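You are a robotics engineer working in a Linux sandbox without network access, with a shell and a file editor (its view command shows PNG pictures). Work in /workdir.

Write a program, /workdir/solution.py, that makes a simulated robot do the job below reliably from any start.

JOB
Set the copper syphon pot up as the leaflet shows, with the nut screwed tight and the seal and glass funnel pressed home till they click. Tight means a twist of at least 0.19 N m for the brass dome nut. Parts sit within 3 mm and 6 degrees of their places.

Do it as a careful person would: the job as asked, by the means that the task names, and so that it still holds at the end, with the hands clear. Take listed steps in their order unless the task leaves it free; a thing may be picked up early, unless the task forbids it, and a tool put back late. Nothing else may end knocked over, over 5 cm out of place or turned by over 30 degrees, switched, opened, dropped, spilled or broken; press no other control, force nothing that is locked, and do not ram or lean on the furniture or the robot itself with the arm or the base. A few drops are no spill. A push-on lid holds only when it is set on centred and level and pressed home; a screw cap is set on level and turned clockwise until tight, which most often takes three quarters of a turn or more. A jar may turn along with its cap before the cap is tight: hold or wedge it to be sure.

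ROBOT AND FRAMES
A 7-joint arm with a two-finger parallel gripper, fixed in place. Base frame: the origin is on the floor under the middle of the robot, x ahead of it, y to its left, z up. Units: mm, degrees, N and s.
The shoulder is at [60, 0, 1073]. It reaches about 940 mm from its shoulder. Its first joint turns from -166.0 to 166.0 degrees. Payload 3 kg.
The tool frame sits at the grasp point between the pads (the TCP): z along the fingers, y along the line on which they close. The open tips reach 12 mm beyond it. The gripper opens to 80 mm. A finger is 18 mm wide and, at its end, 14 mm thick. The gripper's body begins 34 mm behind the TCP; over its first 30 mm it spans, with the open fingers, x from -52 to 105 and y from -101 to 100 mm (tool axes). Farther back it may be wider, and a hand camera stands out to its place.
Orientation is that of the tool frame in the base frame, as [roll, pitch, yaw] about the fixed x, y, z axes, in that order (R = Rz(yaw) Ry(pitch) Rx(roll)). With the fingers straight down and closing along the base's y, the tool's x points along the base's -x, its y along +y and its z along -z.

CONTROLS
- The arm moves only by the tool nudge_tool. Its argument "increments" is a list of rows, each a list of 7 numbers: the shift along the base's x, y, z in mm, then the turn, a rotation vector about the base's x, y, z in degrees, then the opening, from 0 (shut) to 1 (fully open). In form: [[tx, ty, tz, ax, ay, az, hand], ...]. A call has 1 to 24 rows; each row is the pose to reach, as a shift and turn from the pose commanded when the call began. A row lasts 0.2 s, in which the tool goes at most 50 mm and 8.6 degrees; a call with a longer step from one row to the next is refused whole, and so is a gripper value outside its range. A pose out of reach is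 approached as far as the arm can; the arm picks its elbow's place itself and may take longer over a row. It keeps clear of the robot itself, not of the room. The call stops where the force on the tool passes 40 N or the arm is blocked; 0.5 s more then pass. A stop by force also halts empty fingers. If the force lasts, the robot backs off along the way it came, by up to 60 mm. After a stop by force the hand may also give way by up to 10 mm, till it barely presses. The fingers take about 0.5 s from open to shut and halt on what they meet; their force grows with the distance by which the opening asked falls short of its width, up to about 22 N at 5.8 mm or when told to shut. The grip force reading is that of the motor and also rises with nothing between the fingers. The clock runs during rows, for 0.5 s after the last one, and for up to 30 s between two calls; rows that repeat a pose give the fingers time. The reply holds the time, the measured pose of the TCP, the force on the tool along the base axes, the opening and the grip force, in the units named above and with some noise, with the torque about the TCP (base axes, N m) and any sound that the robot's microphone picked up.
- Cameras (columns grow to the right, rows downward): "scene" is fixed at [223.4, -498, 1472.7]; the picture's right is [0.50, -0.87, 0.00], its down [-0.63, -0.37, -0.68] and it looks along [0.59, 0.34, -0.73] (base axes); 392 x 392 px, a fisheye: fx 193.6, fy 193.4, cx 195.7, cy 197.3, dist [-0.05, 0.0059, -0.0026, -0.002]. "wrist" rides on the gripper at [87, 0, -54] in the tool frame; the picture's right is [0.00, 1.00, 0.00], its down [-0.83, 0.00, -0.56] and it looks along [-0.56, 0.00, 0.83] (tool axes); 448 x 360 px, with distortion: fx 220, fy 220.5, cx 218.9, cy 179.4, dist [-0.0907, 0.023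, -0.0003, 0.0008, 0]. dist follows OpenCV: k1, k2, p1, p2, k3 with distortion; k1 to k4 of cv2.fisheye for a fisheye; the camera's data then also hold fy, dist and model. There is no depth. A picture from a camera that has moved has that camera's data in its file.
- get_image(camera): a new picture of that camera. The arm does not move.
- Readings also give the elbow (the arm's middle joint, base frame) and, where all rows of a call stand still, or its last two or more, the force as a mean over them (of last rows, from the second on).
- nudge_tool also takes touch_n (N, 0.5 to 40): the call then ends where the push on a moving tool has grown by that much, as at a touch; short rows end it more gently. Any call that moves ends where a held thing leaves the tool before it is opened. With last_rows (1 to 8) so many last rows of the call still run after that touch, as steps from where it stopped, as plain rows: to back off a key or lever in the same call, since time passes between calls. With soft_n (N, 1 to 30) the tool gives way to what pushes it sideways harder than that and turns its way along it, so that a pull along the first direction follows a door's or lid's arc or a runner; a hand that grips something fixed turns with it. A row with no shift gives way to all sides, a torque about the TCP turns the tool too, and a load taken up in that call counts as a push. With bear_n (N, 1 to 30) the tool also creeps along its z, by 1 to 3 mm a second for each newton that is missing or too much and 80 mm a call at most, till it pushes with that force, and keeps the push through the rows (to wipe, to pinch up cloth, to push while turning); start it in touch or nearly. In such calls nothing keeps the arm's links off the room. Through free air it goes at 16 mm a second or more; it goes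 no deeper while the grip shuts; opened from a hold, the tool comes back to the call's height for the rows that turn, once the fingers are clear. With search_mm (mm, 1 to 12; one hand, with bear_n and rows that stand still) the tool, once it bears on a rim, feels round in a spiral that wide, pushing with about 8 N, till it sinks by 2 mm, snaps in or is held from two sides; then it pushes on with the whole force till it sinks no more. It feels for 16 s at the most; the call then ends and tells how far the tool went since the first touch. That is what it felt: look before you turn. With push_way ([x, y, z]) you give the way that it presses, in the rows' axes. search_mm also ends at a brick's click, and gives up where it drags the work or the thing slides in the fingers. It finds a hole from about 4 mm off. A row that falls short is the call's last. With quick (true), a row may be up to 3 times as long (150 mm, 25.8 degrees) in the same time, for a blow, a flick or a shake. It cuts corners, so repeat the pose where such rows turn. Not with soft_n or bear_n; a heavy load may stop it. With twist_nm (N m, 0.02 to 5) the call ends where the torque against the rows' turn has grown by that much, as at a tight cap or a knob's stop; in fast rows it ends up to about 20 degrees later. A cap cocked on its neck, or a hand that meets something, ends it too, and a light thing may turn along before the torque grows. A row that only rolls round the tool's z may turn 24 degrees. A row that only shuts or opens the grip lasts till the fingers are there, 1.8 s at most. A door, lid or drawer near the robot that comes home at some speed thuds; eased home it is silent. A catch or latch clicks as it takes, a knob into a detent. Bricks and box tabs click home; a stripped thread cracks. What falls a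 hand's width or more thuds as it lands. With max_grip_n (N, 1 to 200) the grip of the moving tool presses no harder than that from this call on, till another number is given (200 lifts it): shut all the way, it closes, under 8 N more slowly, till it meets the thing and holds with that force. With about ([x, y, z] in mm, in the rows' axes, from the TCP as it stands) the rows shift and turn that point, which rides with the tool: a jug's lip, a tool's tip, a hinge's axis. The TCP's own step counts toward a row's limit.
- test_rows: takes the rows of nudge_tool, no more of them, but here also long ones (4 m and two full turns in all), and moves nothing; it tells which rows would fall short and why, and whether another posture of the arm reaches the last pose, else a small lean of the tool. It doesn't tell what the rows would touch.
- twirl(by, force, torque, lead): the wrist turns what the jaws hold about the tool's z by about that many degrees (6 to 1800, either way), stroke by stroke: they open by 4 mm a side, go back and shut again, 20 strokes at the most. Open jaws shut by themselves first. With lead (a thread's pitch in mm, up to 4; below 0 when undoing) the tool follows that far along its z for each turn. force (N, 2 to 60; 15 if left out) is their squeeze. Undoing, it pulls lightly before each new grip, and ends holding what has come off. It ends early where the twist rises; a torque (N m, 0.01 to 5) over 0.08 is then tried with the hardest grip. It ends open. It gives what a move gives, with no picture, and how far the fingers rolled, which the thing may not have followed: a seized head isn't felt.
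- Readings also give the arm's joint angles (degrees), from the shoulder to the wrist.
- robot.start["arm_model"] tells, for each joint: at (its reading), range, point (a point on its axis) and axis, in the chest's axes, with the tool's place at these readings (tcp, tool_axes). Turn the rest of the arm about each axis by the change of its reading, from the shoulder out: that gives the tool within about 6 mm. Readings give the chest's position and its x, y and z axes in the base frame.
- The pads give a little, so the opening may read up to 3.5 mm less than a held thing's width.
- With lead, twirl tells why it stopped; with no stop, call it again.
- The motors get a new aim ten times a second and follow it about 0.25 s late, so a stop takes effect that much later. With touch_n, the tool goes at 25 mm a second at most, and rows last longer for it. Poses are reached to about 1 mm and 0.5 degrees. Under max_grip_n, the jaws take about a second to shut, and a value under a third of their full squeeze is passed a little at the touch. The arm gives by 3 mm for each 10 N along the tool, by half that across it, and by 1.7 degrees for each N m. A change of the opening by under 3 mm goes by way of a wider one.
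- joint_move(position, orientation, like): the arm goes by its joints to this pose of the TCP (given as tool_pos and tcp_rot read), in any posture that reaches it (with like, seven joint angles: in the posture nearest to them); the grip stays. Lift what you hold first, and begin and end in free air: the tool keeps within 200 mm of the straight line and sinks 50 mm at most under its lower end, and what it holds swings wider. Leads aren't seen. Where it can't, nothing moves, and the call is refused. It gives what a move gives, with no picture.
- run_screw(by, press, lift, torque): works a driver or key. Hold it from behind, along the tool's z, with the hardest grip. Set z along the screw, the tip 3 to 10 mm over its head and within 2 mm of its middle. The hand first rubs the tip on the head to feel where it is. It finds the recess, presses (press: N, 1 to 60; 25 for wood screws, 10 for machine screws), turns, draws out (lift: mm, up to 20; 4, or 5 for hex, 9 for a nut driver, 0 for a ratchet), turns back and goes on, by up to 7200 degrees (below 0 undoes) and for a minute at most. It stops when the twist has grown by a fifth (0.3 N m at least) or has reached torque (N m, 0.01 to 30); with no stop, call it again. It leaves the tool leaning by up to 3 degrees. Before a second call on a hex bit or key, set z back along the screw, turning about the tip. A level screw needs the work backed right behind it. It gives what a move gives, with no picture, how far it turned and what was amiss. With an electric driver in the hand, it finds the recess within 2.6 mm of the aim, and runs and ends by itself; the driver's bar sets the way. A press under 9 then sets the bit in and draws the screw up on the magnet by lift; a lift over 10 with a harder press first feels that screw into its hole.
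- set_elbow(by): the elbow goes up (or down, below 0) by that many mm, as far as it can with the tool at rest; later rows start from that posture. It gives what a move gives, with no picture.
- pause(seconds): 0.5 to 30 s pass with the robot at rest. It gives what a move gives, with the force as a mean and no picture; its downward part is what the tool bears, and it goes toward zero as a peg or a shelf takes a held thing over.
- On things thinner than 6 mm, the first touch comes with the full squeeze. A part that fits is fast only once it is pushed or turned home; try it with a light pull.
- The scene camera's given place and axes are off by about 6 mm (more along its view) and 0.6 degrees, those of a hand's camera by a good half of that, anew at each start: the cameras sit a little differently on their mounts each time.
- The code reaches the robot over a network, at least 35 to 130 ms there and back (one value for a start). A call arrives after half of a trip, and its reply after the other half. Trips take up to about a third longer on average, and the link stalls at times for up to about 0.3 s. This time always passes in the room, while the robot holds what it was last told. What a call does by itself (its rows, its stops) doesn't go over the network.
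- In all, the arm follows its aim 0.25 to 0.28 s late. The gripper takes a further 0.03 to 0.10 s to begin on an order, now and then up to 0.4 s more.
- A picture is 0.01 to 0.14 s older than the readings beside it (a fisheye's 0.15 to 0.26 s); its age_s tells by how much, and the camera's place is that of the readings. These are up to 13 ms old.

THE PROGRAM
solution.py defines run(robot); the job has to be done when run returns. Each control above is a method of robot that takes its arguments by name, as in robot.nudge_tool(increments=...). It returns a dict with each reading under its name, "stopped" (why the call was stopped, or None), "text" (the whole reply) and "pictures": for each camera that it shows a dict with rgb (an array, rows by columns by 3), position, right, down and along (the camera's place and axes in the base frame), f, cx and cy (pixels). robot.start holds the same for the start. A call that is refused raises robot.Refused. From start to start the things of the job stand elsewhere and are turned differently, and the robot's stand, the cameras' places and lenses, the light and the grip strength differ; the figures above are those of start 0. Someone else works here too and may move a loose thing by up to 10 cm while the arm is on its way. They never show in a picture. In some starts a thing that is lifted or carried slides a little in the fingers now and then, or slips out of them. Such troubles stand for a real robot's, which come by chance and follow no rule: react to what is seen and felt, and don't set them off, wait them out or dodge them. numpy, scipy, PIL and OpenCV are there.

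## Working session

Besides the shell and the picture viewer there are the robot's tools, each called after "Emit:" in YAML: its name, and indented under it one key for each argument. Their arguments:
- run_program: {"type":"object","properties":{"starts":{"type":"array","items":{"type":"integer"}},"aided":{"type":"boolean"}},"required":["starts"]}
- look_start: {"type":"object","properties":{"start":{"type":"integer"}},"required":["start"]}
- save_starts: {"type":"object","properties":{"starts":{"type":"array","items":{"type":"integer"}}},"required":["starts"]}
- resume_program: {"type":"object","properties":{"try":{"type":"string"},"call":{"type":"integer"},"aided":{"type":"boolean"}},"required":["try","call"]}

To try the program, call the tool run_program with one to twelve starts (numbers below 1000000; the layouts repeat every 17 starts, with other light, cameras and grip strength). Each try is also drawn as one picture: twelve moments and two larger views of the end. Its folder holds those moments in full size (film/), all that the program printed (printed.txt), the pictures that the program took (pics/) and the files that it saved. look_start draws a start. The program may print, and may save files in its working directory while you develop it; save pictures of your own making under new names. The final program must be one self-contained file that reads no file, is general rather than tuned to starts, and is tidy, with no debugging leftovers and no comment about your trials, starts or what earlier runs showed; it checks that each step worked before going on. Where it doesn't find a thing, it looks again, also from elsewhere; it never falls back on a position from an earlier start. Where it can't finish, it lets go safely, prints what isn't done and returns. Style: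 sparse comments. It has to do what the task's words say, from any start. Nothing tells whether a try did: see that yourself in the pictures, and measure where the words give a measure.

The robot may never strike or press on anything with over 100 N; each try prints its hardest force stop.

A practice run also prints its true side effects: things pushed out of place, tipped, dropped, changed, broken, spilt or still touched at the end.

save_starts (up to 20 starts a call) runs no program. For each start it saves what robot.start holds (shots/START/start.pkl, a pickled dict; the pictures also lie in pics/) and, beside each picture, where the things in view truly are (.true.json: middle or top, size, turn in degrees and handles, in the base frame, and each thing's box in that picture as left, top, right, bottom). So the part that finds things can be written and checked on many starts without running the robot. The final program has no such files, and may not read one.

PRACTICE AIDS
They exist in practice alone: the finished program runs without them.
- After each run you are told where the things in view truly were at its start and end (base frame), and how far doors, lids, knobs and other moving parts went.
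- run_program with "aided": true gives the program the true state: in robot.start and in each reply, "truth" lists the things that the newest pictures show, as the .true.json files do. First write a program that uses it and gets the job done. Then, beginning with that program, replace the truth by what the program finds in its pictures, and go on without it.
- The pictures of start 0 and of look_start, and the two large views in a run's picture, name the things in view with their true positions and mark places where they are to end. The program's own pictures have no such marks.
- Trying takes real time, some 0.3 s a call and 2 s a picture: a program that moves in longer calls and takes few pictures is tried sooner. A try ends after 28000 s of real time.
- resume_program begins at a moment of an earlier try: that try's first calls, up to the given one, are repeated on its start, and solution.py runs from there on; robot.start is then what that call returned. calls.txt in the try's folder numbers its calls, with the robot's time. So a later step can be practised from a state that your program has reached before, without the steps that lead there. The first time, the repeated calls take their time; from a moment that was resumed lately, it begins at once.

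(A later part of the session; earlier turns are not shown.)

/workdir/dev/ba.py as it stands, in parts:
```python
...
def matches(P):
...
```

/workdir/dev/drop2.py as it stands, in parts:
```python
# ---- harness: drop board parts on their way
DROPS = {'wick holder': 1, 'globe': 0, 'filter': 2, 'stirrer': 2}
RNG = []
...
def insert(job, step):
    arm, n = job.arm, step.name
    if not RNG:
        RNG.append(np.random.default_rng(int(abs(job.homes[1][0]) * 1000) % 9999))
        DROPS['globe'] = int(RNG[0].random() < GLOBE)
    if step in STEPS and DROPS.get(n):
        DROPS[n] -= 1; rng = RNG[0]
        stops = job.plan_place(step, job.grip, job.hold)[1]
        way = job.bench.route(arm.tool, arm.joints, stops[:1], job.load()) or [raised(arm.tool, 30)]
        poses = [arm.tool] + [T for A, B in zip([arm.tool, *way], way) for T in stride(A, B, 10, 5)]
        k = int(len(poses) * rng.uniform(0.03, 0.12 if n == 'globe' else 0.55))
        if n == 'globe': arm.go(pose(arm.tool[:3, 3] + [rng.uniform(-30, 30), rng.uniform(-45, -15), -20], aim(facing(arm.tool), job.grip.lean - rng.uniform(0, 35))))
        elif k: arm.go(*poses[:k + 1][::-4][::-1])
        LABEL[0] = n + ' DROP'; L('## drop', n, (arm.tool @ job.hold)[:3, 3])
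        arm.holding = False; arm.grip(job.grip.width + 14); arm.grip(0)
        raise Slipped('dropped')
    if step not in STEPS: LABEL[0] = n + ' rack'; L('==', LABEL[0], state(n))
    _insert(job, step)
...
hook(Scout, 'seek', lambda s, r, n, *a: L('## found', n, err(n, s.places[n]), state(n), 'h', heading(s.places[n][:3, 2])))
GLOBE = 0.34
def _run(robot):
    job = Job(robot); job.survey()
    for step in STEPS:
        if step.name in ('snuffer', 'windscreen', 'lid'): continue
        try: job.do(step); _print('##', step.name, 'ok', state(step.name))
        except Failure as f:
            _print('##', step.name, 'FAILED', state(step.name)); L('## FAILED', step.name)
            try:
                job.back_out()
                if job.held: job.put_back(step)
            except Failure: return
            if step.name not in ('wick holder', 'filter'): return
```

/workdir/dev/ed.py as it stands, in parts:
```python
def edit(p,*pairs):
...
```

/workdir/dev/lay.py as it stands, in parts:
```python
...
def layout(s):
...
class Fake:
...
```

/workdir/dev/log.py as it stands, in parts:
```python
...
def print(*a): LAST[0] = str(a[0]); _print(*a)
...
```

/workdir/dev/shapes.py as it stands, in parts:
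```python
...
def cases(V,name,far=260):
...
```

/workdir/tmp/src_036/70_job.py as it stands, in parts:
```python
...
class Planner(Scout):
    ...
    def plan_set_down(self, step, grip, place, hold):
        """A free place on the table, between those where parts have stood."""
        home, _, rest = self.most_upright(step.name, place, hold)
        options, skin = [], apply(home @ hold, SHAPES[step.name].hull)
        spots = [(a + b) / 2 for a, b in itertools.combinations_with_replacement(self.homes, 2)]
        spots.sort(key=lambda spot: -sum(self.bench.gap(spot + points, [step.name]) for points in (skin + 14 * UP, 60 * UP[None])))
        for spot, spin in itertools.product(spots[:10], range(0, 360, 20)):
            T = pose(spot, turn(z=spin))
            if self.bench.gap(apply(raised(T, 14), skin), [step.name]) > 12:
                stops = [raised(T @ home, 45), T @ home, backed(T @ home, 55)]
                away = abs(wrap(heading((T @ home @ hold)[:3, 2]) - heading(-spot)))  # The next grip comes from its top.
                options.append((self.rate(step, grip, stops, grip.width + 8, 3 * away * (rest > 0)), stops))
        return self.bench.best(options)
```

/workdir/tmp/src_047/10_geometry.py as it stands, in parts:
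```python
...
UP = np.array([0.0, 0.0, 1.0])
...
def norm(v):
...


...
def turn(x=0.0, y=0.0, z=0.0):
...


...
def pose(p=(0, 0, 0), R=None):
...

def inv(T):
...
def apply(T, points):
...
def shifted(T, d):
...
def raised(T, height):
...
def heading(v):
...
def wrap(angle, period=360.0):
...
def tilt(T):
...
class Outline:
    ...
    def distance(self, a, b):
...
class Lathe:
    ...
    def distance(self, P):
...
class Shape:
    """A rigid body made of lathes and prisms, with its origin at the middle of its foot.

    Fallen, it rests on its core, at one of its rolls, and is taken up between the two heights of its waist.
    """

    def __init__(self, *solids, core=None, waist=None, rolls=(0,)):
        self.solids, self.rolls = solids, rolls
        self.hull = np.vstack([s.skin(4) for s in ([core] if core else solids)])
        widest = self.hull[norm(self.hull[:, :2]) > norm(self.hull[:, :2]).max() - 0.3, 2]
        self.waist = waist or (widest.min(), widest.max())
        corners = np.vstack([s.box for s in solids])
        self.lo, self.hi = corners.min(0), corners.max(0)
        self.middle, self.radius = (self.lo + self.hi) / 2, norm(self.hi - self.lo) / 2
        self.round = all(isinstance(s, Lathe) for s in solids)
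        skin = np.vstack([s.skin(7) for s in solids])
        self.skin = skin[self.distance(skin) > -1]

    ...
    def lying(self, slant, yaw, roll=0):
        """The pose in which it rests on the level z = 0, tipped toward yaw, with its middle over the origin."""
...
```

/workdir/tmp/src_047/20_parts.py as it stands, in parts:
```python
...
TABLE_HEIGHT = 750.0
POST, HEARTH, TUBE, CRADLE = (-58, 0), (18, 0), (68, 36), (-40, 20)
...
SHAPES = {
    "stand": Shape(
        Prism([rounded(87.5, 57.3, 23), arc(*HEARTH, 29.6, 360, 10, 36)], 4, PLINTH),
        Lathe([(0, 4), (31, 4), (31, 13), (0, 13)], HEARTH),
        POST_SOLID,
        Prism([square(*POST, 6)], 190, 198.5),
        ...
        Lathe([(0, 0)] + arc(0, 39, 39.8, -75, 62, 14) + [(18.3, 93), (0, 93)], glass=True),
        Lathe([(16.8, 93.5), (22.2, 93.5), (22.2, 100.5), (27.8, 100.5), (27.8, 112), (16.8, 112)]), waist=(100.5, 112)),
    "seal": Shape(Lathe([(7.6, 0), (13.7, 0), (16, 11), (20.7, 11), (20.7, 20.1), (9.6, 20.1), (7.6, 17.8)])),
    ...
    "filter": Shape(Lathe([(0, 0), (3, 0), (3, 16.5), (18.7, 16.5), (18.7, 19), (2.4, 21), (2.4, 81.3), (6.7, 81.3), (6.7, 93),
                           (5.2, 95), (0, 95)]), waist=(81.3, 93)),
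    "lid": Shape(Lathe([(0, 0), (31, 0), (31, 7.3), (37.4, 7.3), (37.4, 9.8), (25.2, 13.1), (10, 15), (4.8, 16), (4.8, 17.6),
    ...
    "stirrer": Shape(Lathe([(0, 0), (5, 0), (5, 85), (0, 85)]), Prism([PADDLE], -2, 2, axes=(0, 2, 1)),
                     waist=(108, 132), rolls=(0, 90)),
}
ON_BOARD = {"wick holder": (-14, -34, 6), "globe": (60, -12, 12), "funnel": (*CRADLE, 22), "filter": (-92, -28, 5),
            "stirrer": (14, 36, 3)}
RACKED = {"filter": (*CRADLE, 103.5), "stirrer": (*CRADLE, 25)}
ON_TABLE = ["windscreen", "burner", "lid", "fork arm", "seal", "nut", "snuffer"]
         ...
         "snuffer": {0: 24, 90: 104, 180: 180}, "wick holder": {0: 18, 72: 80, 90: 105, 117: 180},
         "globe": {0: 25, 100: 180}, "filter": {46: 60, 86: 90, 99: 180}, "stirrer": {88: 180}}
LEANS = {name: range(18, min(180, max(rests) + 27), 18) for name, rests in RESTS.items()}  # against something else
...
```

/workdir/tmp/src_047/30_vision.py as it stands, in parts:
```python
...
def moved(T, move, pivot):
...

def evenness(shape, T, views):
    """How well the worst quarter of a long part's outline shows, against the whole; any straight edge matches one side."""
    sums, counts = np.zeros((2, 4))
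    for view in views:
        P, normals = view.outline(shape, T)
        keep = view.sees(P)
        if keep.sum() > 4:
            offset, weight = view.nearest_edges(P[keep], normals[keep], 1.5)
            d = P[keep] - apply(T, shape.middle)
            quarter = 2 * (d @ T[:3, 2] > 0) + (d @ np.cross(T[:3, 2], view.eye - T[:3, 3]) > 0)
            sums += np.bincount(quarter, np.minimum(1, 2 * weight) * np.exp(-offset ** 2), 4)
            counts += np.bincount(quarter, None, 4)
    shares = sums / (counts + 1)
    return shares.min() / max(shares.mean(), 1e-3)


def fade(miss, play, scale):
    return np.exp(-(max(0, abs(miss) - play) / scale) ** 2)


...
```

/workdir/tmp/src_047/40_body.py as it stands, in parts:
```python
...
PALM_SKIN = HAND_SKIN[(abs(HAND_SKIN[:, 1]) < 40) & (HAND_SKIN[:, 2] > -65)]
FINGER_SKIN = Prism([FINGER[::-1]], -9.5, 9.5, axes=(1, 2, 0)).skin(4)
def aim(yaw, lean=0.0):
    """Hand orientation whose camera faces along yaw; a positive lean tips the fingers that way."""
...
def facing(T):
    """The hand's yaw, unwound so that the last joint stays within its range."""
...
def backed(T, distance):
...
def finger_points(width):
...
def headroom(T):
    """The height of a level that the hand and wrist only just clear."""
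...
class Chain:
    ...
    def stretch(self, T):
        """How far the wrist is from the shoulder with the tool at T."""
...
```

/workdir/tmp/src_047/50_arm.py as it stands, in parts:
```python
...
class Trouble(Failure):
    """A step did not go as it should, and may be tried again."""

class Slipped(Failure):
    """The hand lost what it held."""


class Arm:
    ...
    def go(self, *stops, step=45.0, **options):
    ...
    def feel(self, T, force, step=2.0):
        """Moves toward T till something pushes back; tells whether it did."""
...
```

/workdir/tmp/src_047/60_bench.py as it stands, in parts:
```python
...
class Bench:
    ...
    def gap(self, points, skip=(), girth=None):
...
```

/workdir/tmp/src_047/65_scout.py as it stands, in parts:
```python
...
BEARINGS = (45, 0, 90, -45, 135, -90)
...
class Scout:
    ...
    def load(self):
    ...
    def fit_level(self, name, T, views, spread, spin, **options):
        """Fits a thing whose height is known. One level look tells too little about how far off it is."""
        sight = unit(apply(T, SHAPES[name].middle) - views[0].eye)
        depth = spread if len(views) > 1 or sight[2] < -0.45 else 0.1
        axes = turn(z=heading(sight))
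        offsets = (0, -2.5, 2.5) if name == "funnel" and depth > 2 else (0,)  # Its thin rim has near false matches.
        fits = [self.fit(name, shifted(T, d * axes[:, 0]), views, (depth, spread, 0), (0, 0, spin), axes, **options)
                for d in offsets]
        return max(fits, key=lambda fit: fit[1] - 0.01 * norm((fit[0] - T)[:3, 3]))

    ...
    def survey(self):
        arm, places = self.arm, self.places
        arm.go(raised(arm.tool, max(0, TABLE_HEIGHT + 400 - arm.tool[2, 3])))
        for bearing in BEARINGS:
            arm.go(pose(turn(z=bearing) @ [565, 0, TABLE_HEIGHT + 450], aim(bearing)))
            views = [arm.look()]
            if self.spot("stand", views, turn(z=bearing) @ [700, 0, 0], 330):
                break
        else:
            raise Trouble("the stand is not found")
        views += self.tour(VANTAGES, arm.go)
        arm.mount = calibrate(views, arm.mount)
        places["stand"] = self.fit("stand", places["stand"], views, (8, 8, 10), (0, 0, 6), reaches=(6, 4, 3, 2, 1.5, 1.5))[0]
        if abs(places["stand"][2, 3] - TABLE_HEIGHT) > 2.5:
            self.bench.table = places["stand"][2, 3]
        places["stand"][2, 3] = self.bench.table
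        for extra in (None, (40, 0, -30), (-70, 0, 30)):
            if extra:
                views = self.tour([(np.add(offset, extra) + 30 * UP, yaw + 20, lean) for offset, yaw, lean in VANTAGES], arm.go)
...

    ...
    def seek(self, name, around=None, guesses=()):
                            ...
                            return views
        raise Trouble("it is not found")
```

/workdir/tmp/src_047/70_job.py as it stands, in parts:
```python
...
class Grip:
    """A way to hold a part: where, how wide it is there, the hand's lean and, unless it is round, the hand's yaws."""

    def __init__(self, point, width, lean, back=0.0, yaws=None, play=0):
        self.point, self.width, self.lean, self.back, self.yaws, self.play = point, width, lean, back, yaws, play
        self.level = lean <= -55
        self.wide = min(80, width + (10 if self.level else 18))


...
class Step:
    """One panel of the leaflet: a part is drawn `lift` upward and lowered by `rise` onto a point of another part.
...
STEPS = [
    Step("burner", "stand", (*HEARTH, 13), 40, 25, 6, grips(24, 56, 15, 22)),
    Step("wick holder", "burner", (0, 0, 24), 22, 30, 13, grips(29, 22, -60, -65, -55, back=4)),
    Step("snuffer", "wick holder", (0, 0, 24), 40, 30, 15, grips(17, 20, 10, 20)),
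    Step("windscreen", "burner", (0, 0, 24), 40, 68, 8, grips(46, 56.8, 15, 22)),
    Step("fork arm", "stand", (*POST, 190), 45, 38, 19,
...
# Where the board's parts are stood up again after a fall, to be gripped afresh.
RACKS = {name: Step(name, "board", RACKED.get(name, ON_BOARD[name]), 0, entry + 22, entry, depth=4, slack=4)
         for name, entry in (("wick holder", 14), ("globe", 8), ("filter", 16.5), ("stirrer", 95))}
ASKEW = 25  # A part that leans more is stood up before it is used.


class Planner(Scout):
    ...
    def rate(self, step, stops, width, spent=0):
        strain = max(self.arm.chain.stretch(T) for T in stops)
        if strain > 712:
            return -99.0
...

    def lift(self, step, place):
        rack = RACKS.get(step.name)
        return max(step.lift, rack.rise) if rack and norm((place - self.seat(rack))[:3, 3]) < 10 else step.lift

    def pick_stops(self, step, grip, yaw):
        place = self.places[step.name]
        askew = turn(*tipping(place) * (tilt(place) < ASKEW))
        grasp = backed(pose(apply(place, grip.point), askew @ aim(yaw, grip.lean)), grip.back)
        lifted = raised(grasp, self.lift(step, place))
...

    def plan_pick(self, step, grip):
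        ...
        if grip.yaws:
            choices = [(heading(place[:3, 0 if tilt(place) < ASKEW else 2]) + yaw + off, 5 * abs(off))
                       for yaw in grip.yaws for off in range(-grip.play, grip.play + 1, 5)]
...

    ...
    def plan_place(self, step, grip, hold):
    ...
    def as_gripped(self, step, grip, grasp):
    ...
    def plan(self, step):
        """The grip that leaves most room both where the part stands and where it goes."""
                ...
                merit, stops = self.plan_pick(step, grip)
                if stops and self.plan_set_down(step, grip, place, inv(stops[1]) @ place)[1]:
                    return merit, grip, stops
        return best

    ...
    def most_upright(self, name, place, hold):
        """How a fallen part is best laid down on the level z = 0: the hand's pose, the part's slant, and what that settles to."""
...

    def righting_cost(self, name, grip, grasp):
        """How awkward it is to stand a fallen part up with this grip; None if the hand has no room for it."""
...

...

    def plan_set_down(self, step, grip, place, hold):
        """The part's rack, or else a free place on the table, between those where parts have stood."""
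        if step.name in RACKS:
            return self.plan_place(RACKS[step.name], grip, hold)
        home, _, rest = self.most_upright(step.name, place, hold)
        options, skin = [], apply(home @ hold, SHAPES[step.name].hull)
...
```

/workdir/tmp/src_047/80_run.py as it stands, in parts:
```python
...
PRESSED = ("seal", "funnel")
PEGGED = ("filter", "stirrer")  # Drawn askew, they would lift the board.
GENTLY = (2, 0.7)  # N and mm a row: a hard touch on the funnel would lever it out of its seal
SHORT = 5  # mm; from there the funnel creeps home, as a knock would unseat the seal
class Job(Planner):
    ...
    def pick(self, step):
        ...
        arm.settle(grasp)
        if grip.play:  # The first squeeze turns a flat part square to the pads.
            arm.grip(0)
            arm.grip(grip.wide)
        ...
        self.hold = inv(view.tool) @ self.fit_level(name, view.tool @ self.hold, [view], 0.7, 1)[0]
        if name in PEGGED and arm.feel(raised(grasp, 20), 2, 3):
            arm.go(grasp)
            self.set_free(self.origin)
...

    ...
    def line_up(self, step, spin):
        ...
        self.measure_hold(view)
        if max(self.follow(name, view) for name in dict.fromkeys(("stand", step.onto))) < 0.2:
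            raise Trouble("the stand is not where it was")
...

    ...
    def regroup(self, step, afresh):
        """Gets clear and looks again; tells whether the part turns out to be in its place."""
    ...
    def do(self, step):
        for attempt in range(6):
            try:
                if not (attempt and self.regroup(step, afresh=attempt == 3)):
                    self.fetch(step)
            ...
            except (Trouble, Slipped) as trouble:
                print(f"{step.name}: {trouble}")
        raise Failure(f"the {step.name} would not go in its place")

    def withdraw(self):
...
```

View /workdir/tmp/s.png

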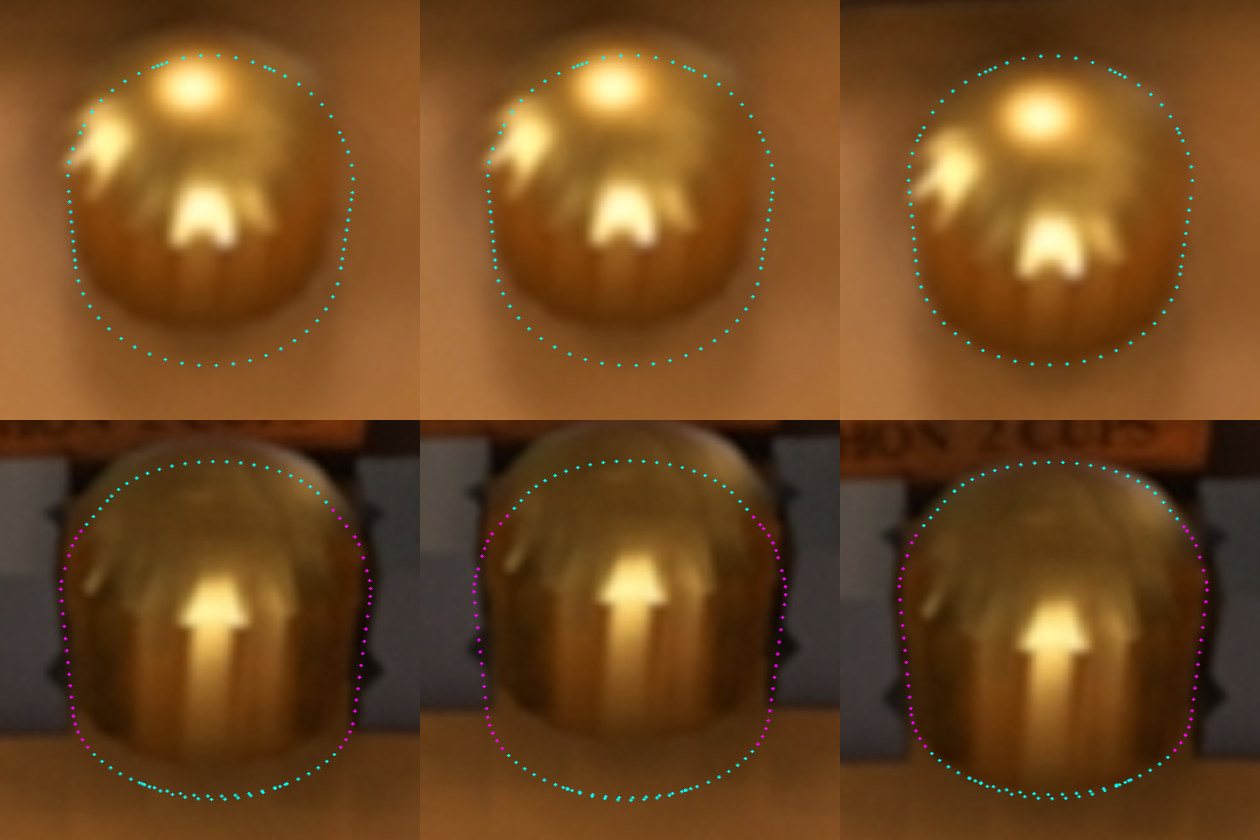

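```bash
cd /workdir; cat > /tmp/e.py <<'EOF'
exec(open('dev/ed.py').read())
edit('src/65_scout.py',
('''        offsets = (0, -2.5, 2.5) if name == "funnel" and depth > 2 else (0,)  # Its thin rim has near false matches.
''','''        misleading = depth > 2 and (name == "funnel" or len(views) == 1)  # Thin rims and highlights give near false matches.
        offsets = (0, -2.5, 2.5, -5, 5) if misleading else (0,)
'''))
s=open('src/30_vision.py').read(); a=s.index('def evenness'); b=s.index('def fade'); open('src/30_vision.py','w').write(s[:a]+s[b:])
edit('src/10_geometry.py',
('is taken up between the two heights of its waist.','is taken up between the two heights of a waist.'),
('core=None, waist=None,','core=None, waists=None,'),
('self.waist = waist or (widest.min(), widest.max())','self.waists = waists or [(widest.min(), widest.max())]'))
edit('src/20_parts.py',
('waist=(100.5, 112)','waists=[(100.5, 112)]'),('waist=(81.3, 93)','waists=[(81.3, 93), (22, 80)]'),('waist=(108, 132)','waists=[(108, 132), (0, 83)]'),
('"filter": {46: 60, 86: 90, 99: 180}','"filter": {86: 90, 99: 180}'))
s=open('src/70_job.py').read(); a=s.index('    def righting_cost'); b=s.index('    def plan_set_down')
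s=s[:a]+'''    def righting_cost(self, step, grip, grasp):
        """How awkward it is to stand a fallen part up with this grip; None if the hand has no room for it."""
        name, shape = step.name, SHAPES[step.name]
        place = self.as_gripped(step, grip, grasp)
        hold, hand = inv(grasp) @ place, np.vstack([PALM_SKIN + 2 * UP, finger_points(grip.width + 5)])
        if self.arm.chain.stretch(grasp) > REACH or shape.distance(apply(inv(hold), hand)).min() < 1:
            return None
        if grip.play and self.bench.gap(apply(raised(place, 1.5), shape.skin), [name]) < 0:
            return None
        room = self.bench.room(grasp, grip.wide, name)
        if room < 1.5 or (name not in RACKS and headroom(grasp) < apply(place, shape.hull)[:, 2].min()):
            return None
        if name in RACKS:
            return (30 * (not fits_rack(name, hold)) - 0.1 * tilt(hold) - 0.7 * min(room, 10)
                    + 0.06 * abs(grip.point[2] - shape.middle[2]))
        _, slant, rest = self.most_upright(name, place, hold)
        return rest + 0.4 * max(slant - rest, 6) + 0.02 * abs(grip.lean)

    def waist_grips(self, step, low, high, side, skew, lean):
        """The grips that bring this stretch of a fallen part between the pads, with their costs."""
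        place, shape = self.places[step.name], SHAPES[step.name]
        hull, waist = apply(place, shape.hull), np.arange(low, high + 0.1, 0.5)[:, None] * UP
        width = np.ptp(hull[(shape.hull[:, 2] >= low) & (shape.hull[:, 2] <= high)] @ turn(z=bearing(place))[:, 1])
        R = aim(bearing(place) + side, lean)
        for height in np.arange(low - 10, high + 10, 2 if high - low < 56 else 7):
            least = (hull[:, 2].min() + 0.9 - apply(place, height * UP)[2] - (FINGER_SKIN @ R[2]).min()) / -R[2, 2]
            for back in {max(least, back) for back in range(0, 11, 2)}:
                hold = inv(backed(pose(apply(place, height * UP), R), back)) @ place
                on_pad = (abs(apply(hold, waist)[:, [0, 2]] - (0, 3)) < 7.5).all(1).sum() / min(len(waist), 24)
                if on_pad > 0.4:
                    yaws = None if tilt(place) > HEAD_DOWN else (side + skew,)
                    grip = Grip((0, 0, height), width, lean, back, yaws, play=5 * bool(skew), spare=11 + 0.45 * abs(skew))
                    cost = self.righting_cost(step, grip, self.pick_stops(step, grip, bearing(place) + side + skew)[1])
                    if cost is not None:
                        yield cost - 10 * min(on_pad, 1) + 0.25 * abs(skew) + 0.1 * back, grip

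    def righting_grips(self, step):
        """Grips on a fallen part, first those with which it can be set down most upright, last those that only move it."""
        place, shape, found = self.places[step.name], SHAPES[step.name], []
        for skews in [(0,)] + [(-20, 20), (-40, 40)] * (step.name in SLENDER):
            for waist, side, skew, lean in itertools.product(shape.waists, (0,) if tilt(place) > HEAD_DOWN else (0, 180), skews,
                                                             range(-54, 41, 8 if skews[0] else 4)):
                found += sorted(self.waist_grips(step, *waist, side, skew, lean), key=lambda option: option[0])[:1]
            if len(found) > 4:
                break
        by_the_ends = [Grip(shape.middle, np.ptp(apply(place, shape.hull) @ turn(z=bearing(place))[:, 0]), lean, 4, (90, -90))
                       for lean in (0, 20, -20) if abs(tilt(place) - 90) < 22 and shape.hi[2] < 60]
        return [grip for _, grip in sorted(found, key=lambda option: option[0])] + by_the_ends

'''+s[b:]
open('src/70_job.py','w').write(s)
edit('src/70_job.py',
('yaws=None, play=0):','yaws=None, play=0, spare=18):'),('(10 if self.level else 18)','(10 if self.level else spare)'),
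('''RACKS = {name: Step(name, "board", RACKED.get(name, ON_BOARD[name]), 0, entry + 22, entry, depth=4, slack=4)
         for name, entry in (("wick holder", 14), ("globe", 8), ("filter", 16.5), ("stirrer", 95))}
ASKEW = 25  # A part that leans more is stood up before it is used.
''','''RACKS = {name: Step(name, "board", seat, 0, entry + 22, entry, depth=4, slack=4)
         for name, seat, entry in (("wick holder", ON_BOARD["wick holder"], 14), ("globe", ON_BOARD["globe"], 8),
                                   ("filter", RACKED["filter"], 16.5), ("stirrer", (*CRADLE, 72), 48))}
SLENDER = ("filter", "stirrer")
ASKEW, HEAD_DOWN = 25, 172  # A part that leans more than the first is stood up before it is used.
REACH = 712  # from the shoulder to the wrist


def bearing(place):
    """The way a part points: by its front if it stands, by its top if it lies."""
    return heading(place[:3, 0 if tilt(place) < ASKEW else 2])


def fits_rack(name, hold):
    return name in RACKS and apply(inv(hold), FINGER_SKIN)[:, 2].min() > RACKS[name].entry + 1.5 and abs(hold[1, 2]) < 0.3
'''),
('if strain > 712:','if strain > REACH:'),
('''        rack = RACKS.get(step.name)
        return max(step.lift, rack.rise) if rack and norm((place - self.seat(rack))[:3, 3]) < 10 else step.lift
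''','''        rack = RACKS.get(step.name)
        if rack and tilt(place) < ASKEW and norm((place - self.seat(rack))[:2, 3]) < 10:
            return max(step.lift, (self.seat(rack) - place)[2, 3] + rack.rise)
        return step.lift
'''),
('''[(heading(place[:3, 0 if tilt(place) < ASKEW else 2]) + yaw + off, 5 * abs(off))''','''[(bearing(place) + yaw + off, 5 * abs(off))'''),
('''        place = self.places[step.name]
        return pose(place[:3, 3], turn(z=facing(grasp))) if grip.play else place
''','''        """A grip with play turns the part square to the pads."""
        place = self.places[step.name]
        skew = wrap(facing(grasp) - bearing(place), 180) if grip.play else 0
        return moved(place, np.r_[0, 0, 0, 0, 0, skew], apply(place, grip.point))
'''),
('''self.plan_set_down(step, grip, place, inv(stops[1]) @ place)[1]:
                    return''','''self.plan_set_down(step, grip, *self.held_so(step, grip, stops[1]))[1]:
                    return'''),
('''        """The part's rack, or else a free place on the table, between those where parts have stood."""
        if step.name in RACKS:
            return self.plan_place(RACKS[step.name], grip, hold)
''','''        """A free place on the table, between those where parts have stood."""
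'''))
edit('src/70_job.py',
('''                if stops and self.plan_set_down(step, grip, *self.held_so(step, grip, stops[1]))[1]:
                    return merit, grip, stops
        return best
''','''                if stops:
                    origin = self.as_gripped(step, grip, stops[1])
                    hold = inv(stops[1]) @ origin
                    if self.can_rack(step.name, grip, hold) or self.plan_set_down(step, grip, origin, hold)[1]:
                        return merit, grip, stops
        return best

    def can_rack(self, name, grip, hold):
        return fits_rack(name, hold) and self.plan_place(RACKS[name], grip, hold)[1] is not None
'''))
edit('src/80_run.py',
('        if step.name in RACKS:\n            self.insert','        if self.can_rack(step.name, self.grip, self.hold):\n            self.insert'),
('PEGGED = ("filter", "stirrer")  # Drawn askew, they would lift the board.\n',''),
('        if name in PEGGED and arm.feel(raised(grasp, 20), 2, 3):\n','        if name in SLENDER and arm.feel(raised(grasp, 20), 2, 3):  # Drawn askew, it would lift the board.\n'),
('''        if grip.play:  # The first squeeze turns a flat part square to the pads.
''','''        if grip.play:
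'''),
('''("stand", step.onto))) < 0.2:''','''("stand", step.onto))) < 0.2 and step in STEPS:'''))
edit('src/65_scout.py',('''        for bearing in BEARINGS:
            arm.go(pose(turn(z=bearing) @ [565, 0, TABLE_HEIGHT + 450], aim(bearing)))''','''        for way in BEARINGS:
            arm.go(pose(turn(z=way) @ [565, 0, TABLE_HEIGHT + 450], aim(way)))'''),('turn(z=bearing) @ [700, 0, 0]','turn(z=way) @ [700, 0, 0]'))
EOF
python3 /tmp/e.py; grep -n "bearing" src/10_geometry.py
cat > dev/t_cover.py <<'EOF'
exec(open('/workdir/dev/lay.py').read())
def world(s,n):
    W=layout(s); j=Job(Fake(s)); 
    for k in ON_TABLE: W.setdefault(k,pose((480,330,750)))
    j.places.update(W); j.homes=[W[k][:3,3] for k in ON_TABLE]
    for st in STEPS:
        if st.name==n: return j,st
        j.places[st.name]=j.seat(st)
def show(j,st,tag):
    n=st.name; P=j.places[n]; t=time.time(); m,g,stops=j.plan(st); c=apply(P,SHAPES[n].middle)
    r='none' if stops is None else f"m{m:.0f} l{g.lean} h{g.point[2]:.0f} b{g.back:.1f} y{g.yaws} "+('rack' if j.can_rack(n,g,inv(stops[1])@j.as_gripped(st,g,stops[1])) else 'move')
    print(tag,n,apply(inv(j.places['board']),c).round(),'r',round(norm(c[:2]-(60,0))),'t',round(tilt(P)),'h',round(wrap(heading(P[:3,2])-heading(c))),r,f'{time.time()-t:.0f}s',flush=True)
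if __name__=='__main__':
  if sys.argv[1]=='cases':
    for s,n,P in pickle.load(open('/workdir/tmp/cases.pkl','rb')):
        j,st=world(s%17,n); j.places.update(P); show(j,st,s)
  else:
    n=sys.argv[1]; rng=np.random.default_rng(1)
    for k in range(int(sys.argv[2])):
        j,st=world(k%17,n); sh=SHAPES[n]; a=j.places[n][:3,3]; b=j.seat(st)[:3,3]
        while True:
            c=a+(b-a)*rng.uniform(0,.5)+rng.normal(0,45,3); c[2]=750+20*(abs(apply(inv(j.places['board']),c)[:2])<(115,56)).all()
            T=shifted(sh.lying({'filter':99,'stirrer':90,'wick holder':72,'globe':100}[n],int(rng.integers(360))),c)
            if j.bench.gap(apply(raised(T,1),sh.skin),[n])>0.3: break
        j.places[n]=T; show(j,st,k)
EOF
export OMP_NUM_THREADS=1 OPENBLAS_NUM_THREADS=1; (timeout 500 python3 dev/t_cover.py cases; timeout 300 python3 dev/t_cover.py stirrer 14) > /tmp/o1 2>&1 & timeout 450 python3 dev/t_cover.py filter 20; wait; cat /tmp/o1
```

```text
157:        reach, bearing = np.hypot(e[0], e[1]) + 1e-6, np.arctan2(e[1], e[0])
160:        sight = np.c_[reach * np.cos(angle - bearing), np.full(len(k), e[2])] - o.a[k]
171:            angle = bearing + side * np.arccos(cosine[keep])
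0 filter [ 11. -40.  34.] r 790 t 99 h 31 m9 l2 h47 b0.0 y(0,) rack 2s
1 filter [-54. -41.  34.] r 761 t 99 h 47 m5 l-6 h40 b0.0 y(160,) rack 5s
2 filter [-98.  -7.  34.] r 791 t 99 h 94 m5 l10 h54 b4.0 y(180,) rack 3s
3 filter [-15. -28.  34.] r 781 t 99 h -140 m8 l-50 h54 b6.0 y(0,) rack 4s
4 filter [-75. -48.  34.] r 748 t 99 h 115 m15 l-54 h47 b2.8 y(0,) rack 4s
5 filter [  -6. -228.   14.] r 585 t 99 h 114 m8 l-42 h47 b3.0 y(0,) rack 3s
6 filter [-40. -15.  34.] r 786 t 99 h 87 m1 l-2 h87 b5.6 y(0,) rack 2s
7 filter [111.  27.  34.] r 803 t 99 h 169 m-1 l-50 h47 b8.0 y(0,) rack 4s
8 filter [ 25. -94.  14.] r 714 t 99 h -111 m15 l-14 h47 b0.9 y(0,) rack 5s
9 filter [ -7. -94.  14.] r 738 t 99 h -35 m8 l-6 h40 b0.0 y(0,) rack 3s
10 filter [75. -3. 34.] r 729 t 99 h -111 m5 l-10 h47 b8.0 y(0,) rack 6s
11 filter [ 55. -27.  34.] r 759 t 99 h -128 m5 l6 h47 b0.0 y(180,) rack 5s
12 filter [ -4. -11.  34.] r 783 t 99 h 104 m7 l-34 h85 b9.9 y(0,) rack 3s
13 filter [ 77. -51.  34.] r 703 t 99 h -88 m16 l-18 h47 b1.3 y(0,) rack 5s
14 filter [  25. -118.   14.] r 635 t 99 h -143 m8 l-42 h47 b3.0 y(0,) rack 4s
15 filter [-73. -21.  34.] r 803 t 99 h -130 m-1 l-42 h85 b11.0 y(0,) rack 3s
16 filter [-76. -30.  34.] r 787 t 99 h 82 m6 l2 h68 b2.5 y(180,) rack 2s
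17 filter [-47. -78.  14.] r 751 t 99 h -91 m0 l-22 h68 b6.0 y(0,) rack 3s
18 filter [  16. -109.   14.] r 690 t 99 h 141 m8 l-42 h47 b3.0 y(0,) rack 4s
19 filter [ 51. -25.  34.] r 761 t 99 h -31 m7 l-22 h47 b4.0 y(200,) move 7s
121 filter [147. -74.  14.] r 719 t 99 h -23 none 4s
121 stirrer [  58. -227.    5.] r 559 t 90 h -97 m16 l10 h67 b9.5 y(180,) rack 2s
123 filter [-96.  15.  34.] r 809 t 99 h 35 m4 l-30 h54 b8.0 y(140,) move 5s
123 stirrer [ 77. -67.  10.] r 763 t 87 h -57 none 7s
124 wick holder [ -61. -118.   12.] r 697 t 72 h 98 m18 l0 h19 b4.0 y(90, -90) move 2s
124 filter [-2. -3. 34.] r 810 t 99 h -44 none 2s
126 globe [83. 52. 52.] r 831 t 117 h 14 none 0s
127 globe [219.  43.  37.] r 849 t 99 h 20 none 0s
0 stirrer [105.  12.  31.] r 852 t 90 h 37 none 4s
1 stirrer [42. 13. 31.] r 811 t 90 h 53 m15 l10 h67 b3.4 y(0,) move 6s
2 stirrer [82. 28. 31.] r 814 t 90 h -133 m13 l-18 h67 b4.5 y(0,) rack 7s
3 stirrer [36. 15. 31.] r 818 t 90 h 119 m5 l-46 h120 b10.0 y(20,) rack 5s
4 stirrer [53. 16. 31.] r 835 t 90 h 95 m3 l-22 h60 b8.0 y(40,) rack 5s
5 stirrer [197.  24.  11.] r 862 t 90 h 175 none 5s
6 stirrer [ 43. -22.  31.] r 746 t 90 h -143 m-0 l-38 h74 b8.0 y(0,) rack 9s
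7 stirrer [114.  -6.  31.] r 770 t 90 h -31 m7 l-6 h67 b2.8 y(0,) rack 8s
8 stirrer [ 71. -12.  31.] r 791 t 90 h -169 m15 l14 h67 b4.0 y(180,) rack 10s
9 stirrer [-36.  48.  31.] r 877 t 90 h 48 m9 l30 h4 b5.8 y(0,) move 2s
10 stirrer [42. 50. 31.] r 792 t 90 h 114 m10 l-10 h67 b3.4 y(0,) rack 6s
11 stirrer [100.  28.  31.] r 817 t 90 h 108 m15 l-30 h67 b5.8 y(20,) rack 6s
12 stirrer [24. 43. 31.] r 830 t 90 h -120 none 7s
13 stirrer [55. 37. 31.] r 794 t 90 h 141 m8 l-2 h67 b2.2 y(0,) rack 6s
```

```bash
cd /workdir; tail -qn1 runs/045*/log.txt runs/047*/log.txt; sed -i 's/waists=\[(81.3, 93), (22, 80)\]/waists=[(81.3, 93), (22, 80), (16.5, 19)]/' src/20_parts.py; timeout 500 python3 dev/t_cover.py cases; grep -A45 "^\[585\] picked" runs/047_start121/log.txt | cut -c1-200; echo; grep -A14 "^\[506\] picked" runs/047_start124/log.txt | cut -c1-200; grep -B3 -A12 "stirrer rack" runs/047_start125/log.txt | cut -c1-200
```

```text
[452] real 1561.43 cpu 231.42
[442] real 1563.59 cpu 233.03
[432] real 1576.27 cpu 243.34
[439] real 1526.70 cpu 230.32
[405] real 1397.25 cpu 186.15
[406] real 1397.19 cpu 184.52
[463] real 1508.55 cpu 200.06
[419] real 1475.68 cpu 187.12
[428] real 1520.21 cpu 183.91
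[402] real 1367.56 cpu 187.70
[398] real 1418.98 cpu 188.67
[499] real 1589.97 cpu 200.32
[228] real 2569.93 cpu 659.43
[696] real 3171.10 cpu 696.24
[303] real 2759.39 cpu 727.74
[560] real 3008.19 cpu 712.59
[559] real 2771.48 cpu 635.48
[1221] real 7634.64 cpu 3781.28
[395] real 2446.93 cpu 563.37
[443] real 2736.51 cpu 628.57
121 filter [147. -74.  14.] r 719 t 99 h -23 none 7s
121 stirrer [  58. -227.    5.] r 559 t 90 h -97 m16 l10 h67 b9.5 y(180,) rack 2s
123 filter [-96.  15.  34.] r 809 t 99 h 35 m1 l30 h10 b2.0 y(0,) move 3s
123 stirrer [ 77. -67.  10.] r 763 t 87 h -57 none 7s
124 wick holder [ -61. -118.   12.] r 697 t 72 h 98 m18 l0 h19 b4.0 y(90, -90) move 2s
124 filter [-2. -3. 34.] r 810 t 99 h -44 m7 l-38 h16 b0.0 y(220,) move 7s
126 globe [83. 52. 52.] r 831 t 117 h 14 none 0s
127 globe [219.  43.  37.] r 849 t 99 h 20 none 0s
[585] picked 20.80 lean -6 back 10 at 112.00 yaws (0,) yaw -41.00 q 0.64
[585] == stirrer set_down  t 1709.80
[585] == stirrer rack [330.0, 489.0, 795.0] tilt 90 yaw 49.0
[586] == stirrer REGROUP stirrer: the robot refused a move: it found no way there; nothing moved t 1720.00
[588]    joint_move  [364.1, 465.6, 1128.5] F [-0.9, -0.2, -0.1] w 20.80   
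[589]    joint_move  [363.6, 465.4, 1132.6] F [1.1, -0.4, -0.7] w 20.80   
[590]    joint_move  [363.3, 460.4, 1164.6] F [-0.3, 0.4, -0.4] w 20.80   
[597]    nudge_tool {'touch_n': 3} [363.7, 460.9, 765.7] F [0.3, -1.0, 1.1] w 20.80 stopped in row 22: the force on the tool changed by as much as was ask  
[599] SEEK stand
[601]   shot 107
[604]   shot 108
[605] see windscreen err [0.6, 0.3, 0.0] tilt 0.0/0 q 0.64
[605] see lid err [2.2, -0.5, -0.4] tilt 0.0/0 q 0.56
[605] see snuffer err [0.1, -0.1, 0.5] tilt 0.0/0 q 0.38
[605] see stand err [-0.5, -0.8, 2.6] tilt 0.0/0 yaw -47.3/-47.0 q 0.56
[605] ## found stand err [-0.5, -0.8, 2.6] tilt 0.0/0 yaw -47.3/-47.0 [535.0, 492.0, 854.0] tilt 0 yaw -47.0 h 0.00
[605] SEEK stirrer
[607]   shot 109
[610]   shot 110
[611] see board err [1.2, 0.2, -0.0] tilt 0.0/0 yaw -28.7/-28.0 q 0.76
[611] see snuffer err [0.0, 0.7, 0.5] tilt 0.0/0 q 0.52
[611] see stirrer NONE q 0.01 0.00 0.02 0.02 0.04 0.02 0.02 0.02
[611] sight stirrer 90 0.64 t88 h-42 [-1,0,2]; 0.47 t88 h-49 [12,-95,5]; 0.46 t88 h139 [-1,-1,5]; 0.45 t88 h149 [78,168,22]; 0.45 t88 h-50 [-3,-78,5]
[613]   shot 111
[616]   shot 112
[617] judge stirrer 90 0.58 t90 h-41 [0,-1,0]; 0.58 t90 h-41 [0,-1,0]; 0.58 t90 h-41 [0,-1,0]; 0.58 t90 h-41 [0,-1,0]; 0.56 t88 h-41 [0,-1,2]
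[617] ## found stirrer err [0.4, -1.0, -0.2] tilt 90.3/90 yaw 48.6/49.0 [331.0, 491.0, 755.0] tilt 90 yaw 49.0 h -41.44
[617] == stirrer pick  t 1790.90
[619]   shot 113
[620] see stirrer err [0.6, -1.1, -0.2] tilt 90.3/90 yaw 48.5/49.0 q 0.79
[629]   shot 114
[632] picked 20.70 lean -6 back 10 at 112.00 yaws (0,) yaw -41.63 q 0.65
[632] == stirrer set_down  t 1828.50
[632] == stirrer rack [330.0, 491.0, 795.0] tilt 91 yaw 48.0
[634]    joint_move  [418.4, 455.4, 1153.4] F [-1.1, 0.6, -0.6] w 20.70   
[635]    joint_move  [454.1, 476.2, 1165.9] F [-0.4, 0.3, 0.5] w 20.70   
[636]    joint_move  [457.8, 520.8, 1181.2] F [0.5, -1.2, -0.1] w 20.70   
[637]    joint_move  [428.4, 574.5, 1183.7] F [-0.4, 0.3, -0.5] w 20.70   
[638]    joint_move  [374.1, 619.2, 1162.7] F [0.7, 0.3, 0.3] w 20.70   
[639]    joint_move  [316.7, 639.7, 1121.4] F [-0.1, 0.0, 0.1] w 20.70   
[641]   shot 115
[642] hold err [0.1, 0.7, 2.4] tilt 0.2/0 yaw 139.3/132.0 [110.1, 0.8, 20.2] q 
[642] follow stand err [-0.5, -0.8, 2.6] tilt 0.0/0 yaw -47.3/-47.0 q 0.00
[642] follow board err [1.2, 0.2, -0.0] tilt 0.0/0 yaw -28.7/-28.0 q 0.00
[642] == stirrer REGROUP stirrer: the stand is not where it was t 1855.20
[642] SEEK stand

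[506] picked 21.10 lean -6 back 10 at 112.00 yaws (0,) yaw 216.70 q 0.61
[506] == stirrer set_down  t 1435.30
[506] == stirrer rack [289.0, 608.0, 795.0] tilt 90 yaw 127.0
[508]    joint_move  [352.9, 672.4, 1087.6] F [-0.3, 0.2, 0.2] w 21.10   
[509]    joint_move  [383.3, 731.6, 1163.4] F [-0.1, -1.2, -0.2] w 21.10   
[510]    joint_move  [363.8, 733.1, 1298.3] F [0.1, -0.2, -0.1] w 21.10   
[511]    nudge_tool {} [366.4, 764.5, 1011.1] F [0.5, 0.1, -0.6] w 0.20 stopped in row 13: the held thing left the tool; the commanded pose is thud 
[511] == stirrer REGROUP stirrer: it slipped out of the fingers t 1453.30
[512] SEEK stand
[514]    joint_move  [404.4, 597.8, 1156.9] F [0.6, -0.1, 0.4] w 40.30   
[515]    joint_move  [471.1, 528.0, 1171.7] F [-0.7, -0.2, 0.3] w 40.30   
[516]    joint_move  [497.1, 456.7, 1164.2] F [0.4, -0.6, 0.2] w 40.30   
[517]    joint_move  [481.4, 411.6, 1152.6] F [-0.3, 0.1, 0.8] w 40.30   
[518]    joint_move  [438.0, 404.8, 1162.2] F [-0.4, -0.7, -0.1] w 40.30   
[520]   shot 111
[1168]   shot 287
[1171] picked 20.70 lean 2 back 10 at 132.00 yaws (0,) yaw 87.51 q 0.62
[1171] == stirrer set_down  t 5073.80
[1171] == stirrer rack [322.0, 631.0, 804.0] tilt 82 yaw 176.0
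[1172]    nudge_tool {} [308.1, 647.3, 967.6] F [-0.4, -0.8, 4.6] w 0.10 stopped in row 9: the held thing left the tool; the commanded pose is   
[1172] == stirrer REGROUP stirrer: it slipped out of the fingers t 5079.50
[1173] SEEK stand
[1175]   shot 288
[1178]   shot 289
[1179] see lid err [0.5, -0.1, -0.4] tilt 0.0/0 q 0.66
[1179] see snuffer NONE q 0.29
[1179] sight snuffer 0 0.25 t0 h0 [-3,1,0]; 0.20 t0 h0 [7,3,0]; 0.08 t0 h0 [-25,-104,0]; 0.08 t0 h0 [-15,-112,0]; 0.07 t0 h0 [-32,-98,0]
[1179] see stand err [-1.0, -0.9, 2.6] tilt 0.0/0 yaw -45.8/-46.0 q 0.60
[1179] ## found stand err [-1.0, -0.9, 2.6] tilt 0.0/0 yaw -45.8/-46.0 [534.0, 494.0, 854.0] tilt 0 yaw -46.0 h 0.00
[1179] SEEK stirrer
[1181]   shot 290
```

```bash
cd /workdir; cat > /tmp/e.py <<'EOF'
exec(open('dev/ed.py').read())
edit('src/50_arm.py',('''class Slipped(Failure):''','''class Lost(Trouble):
    """A search for a thing has come to nothing."""


class Slipped(Failure):'''))
edit('src/65_scout.py',('raise Trouble("it is not found")','raise Lost(f"the {name} is not found")'))
edit('src/80_run.py',('''        for attempt in range(6):
            try:
                if not (attempt and self.regroup(step, afresh=attempt == 3)):''','''        troubles = []
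        while len(troubles) < 6 and troubles.count(Lost) < 2:
            try:
                if not (troubles and self.regroup(step, afresh=len(troubles) in (2, 4))):'''),
('''                print(f"{step.name}: {trouble}")
''','''                print(f"{step.name}: {trouble}")
                troubles.append(type(trouble))
'''))
edit('dev/drop2.py',("DROPS = {'wick holder': 1, 'globe': 0, 'filter': 2, 'stirrer': 2}","DROPS = {'wick holder': 0, 'globe': 0, 'filter': 1, 'stirrer': 1}"),('GLOBE = 0.34','GLOBE = 0'),
("        if step.name in ('snuffer', 'windscreen', 'lid'): continue\n",""),("else 0.55)","else 0.4)"))
EOF
python3 /tmp/e.py; dev/build.sh dev/log.py dev/drop2.py
```

```text
1919 solution.py
```

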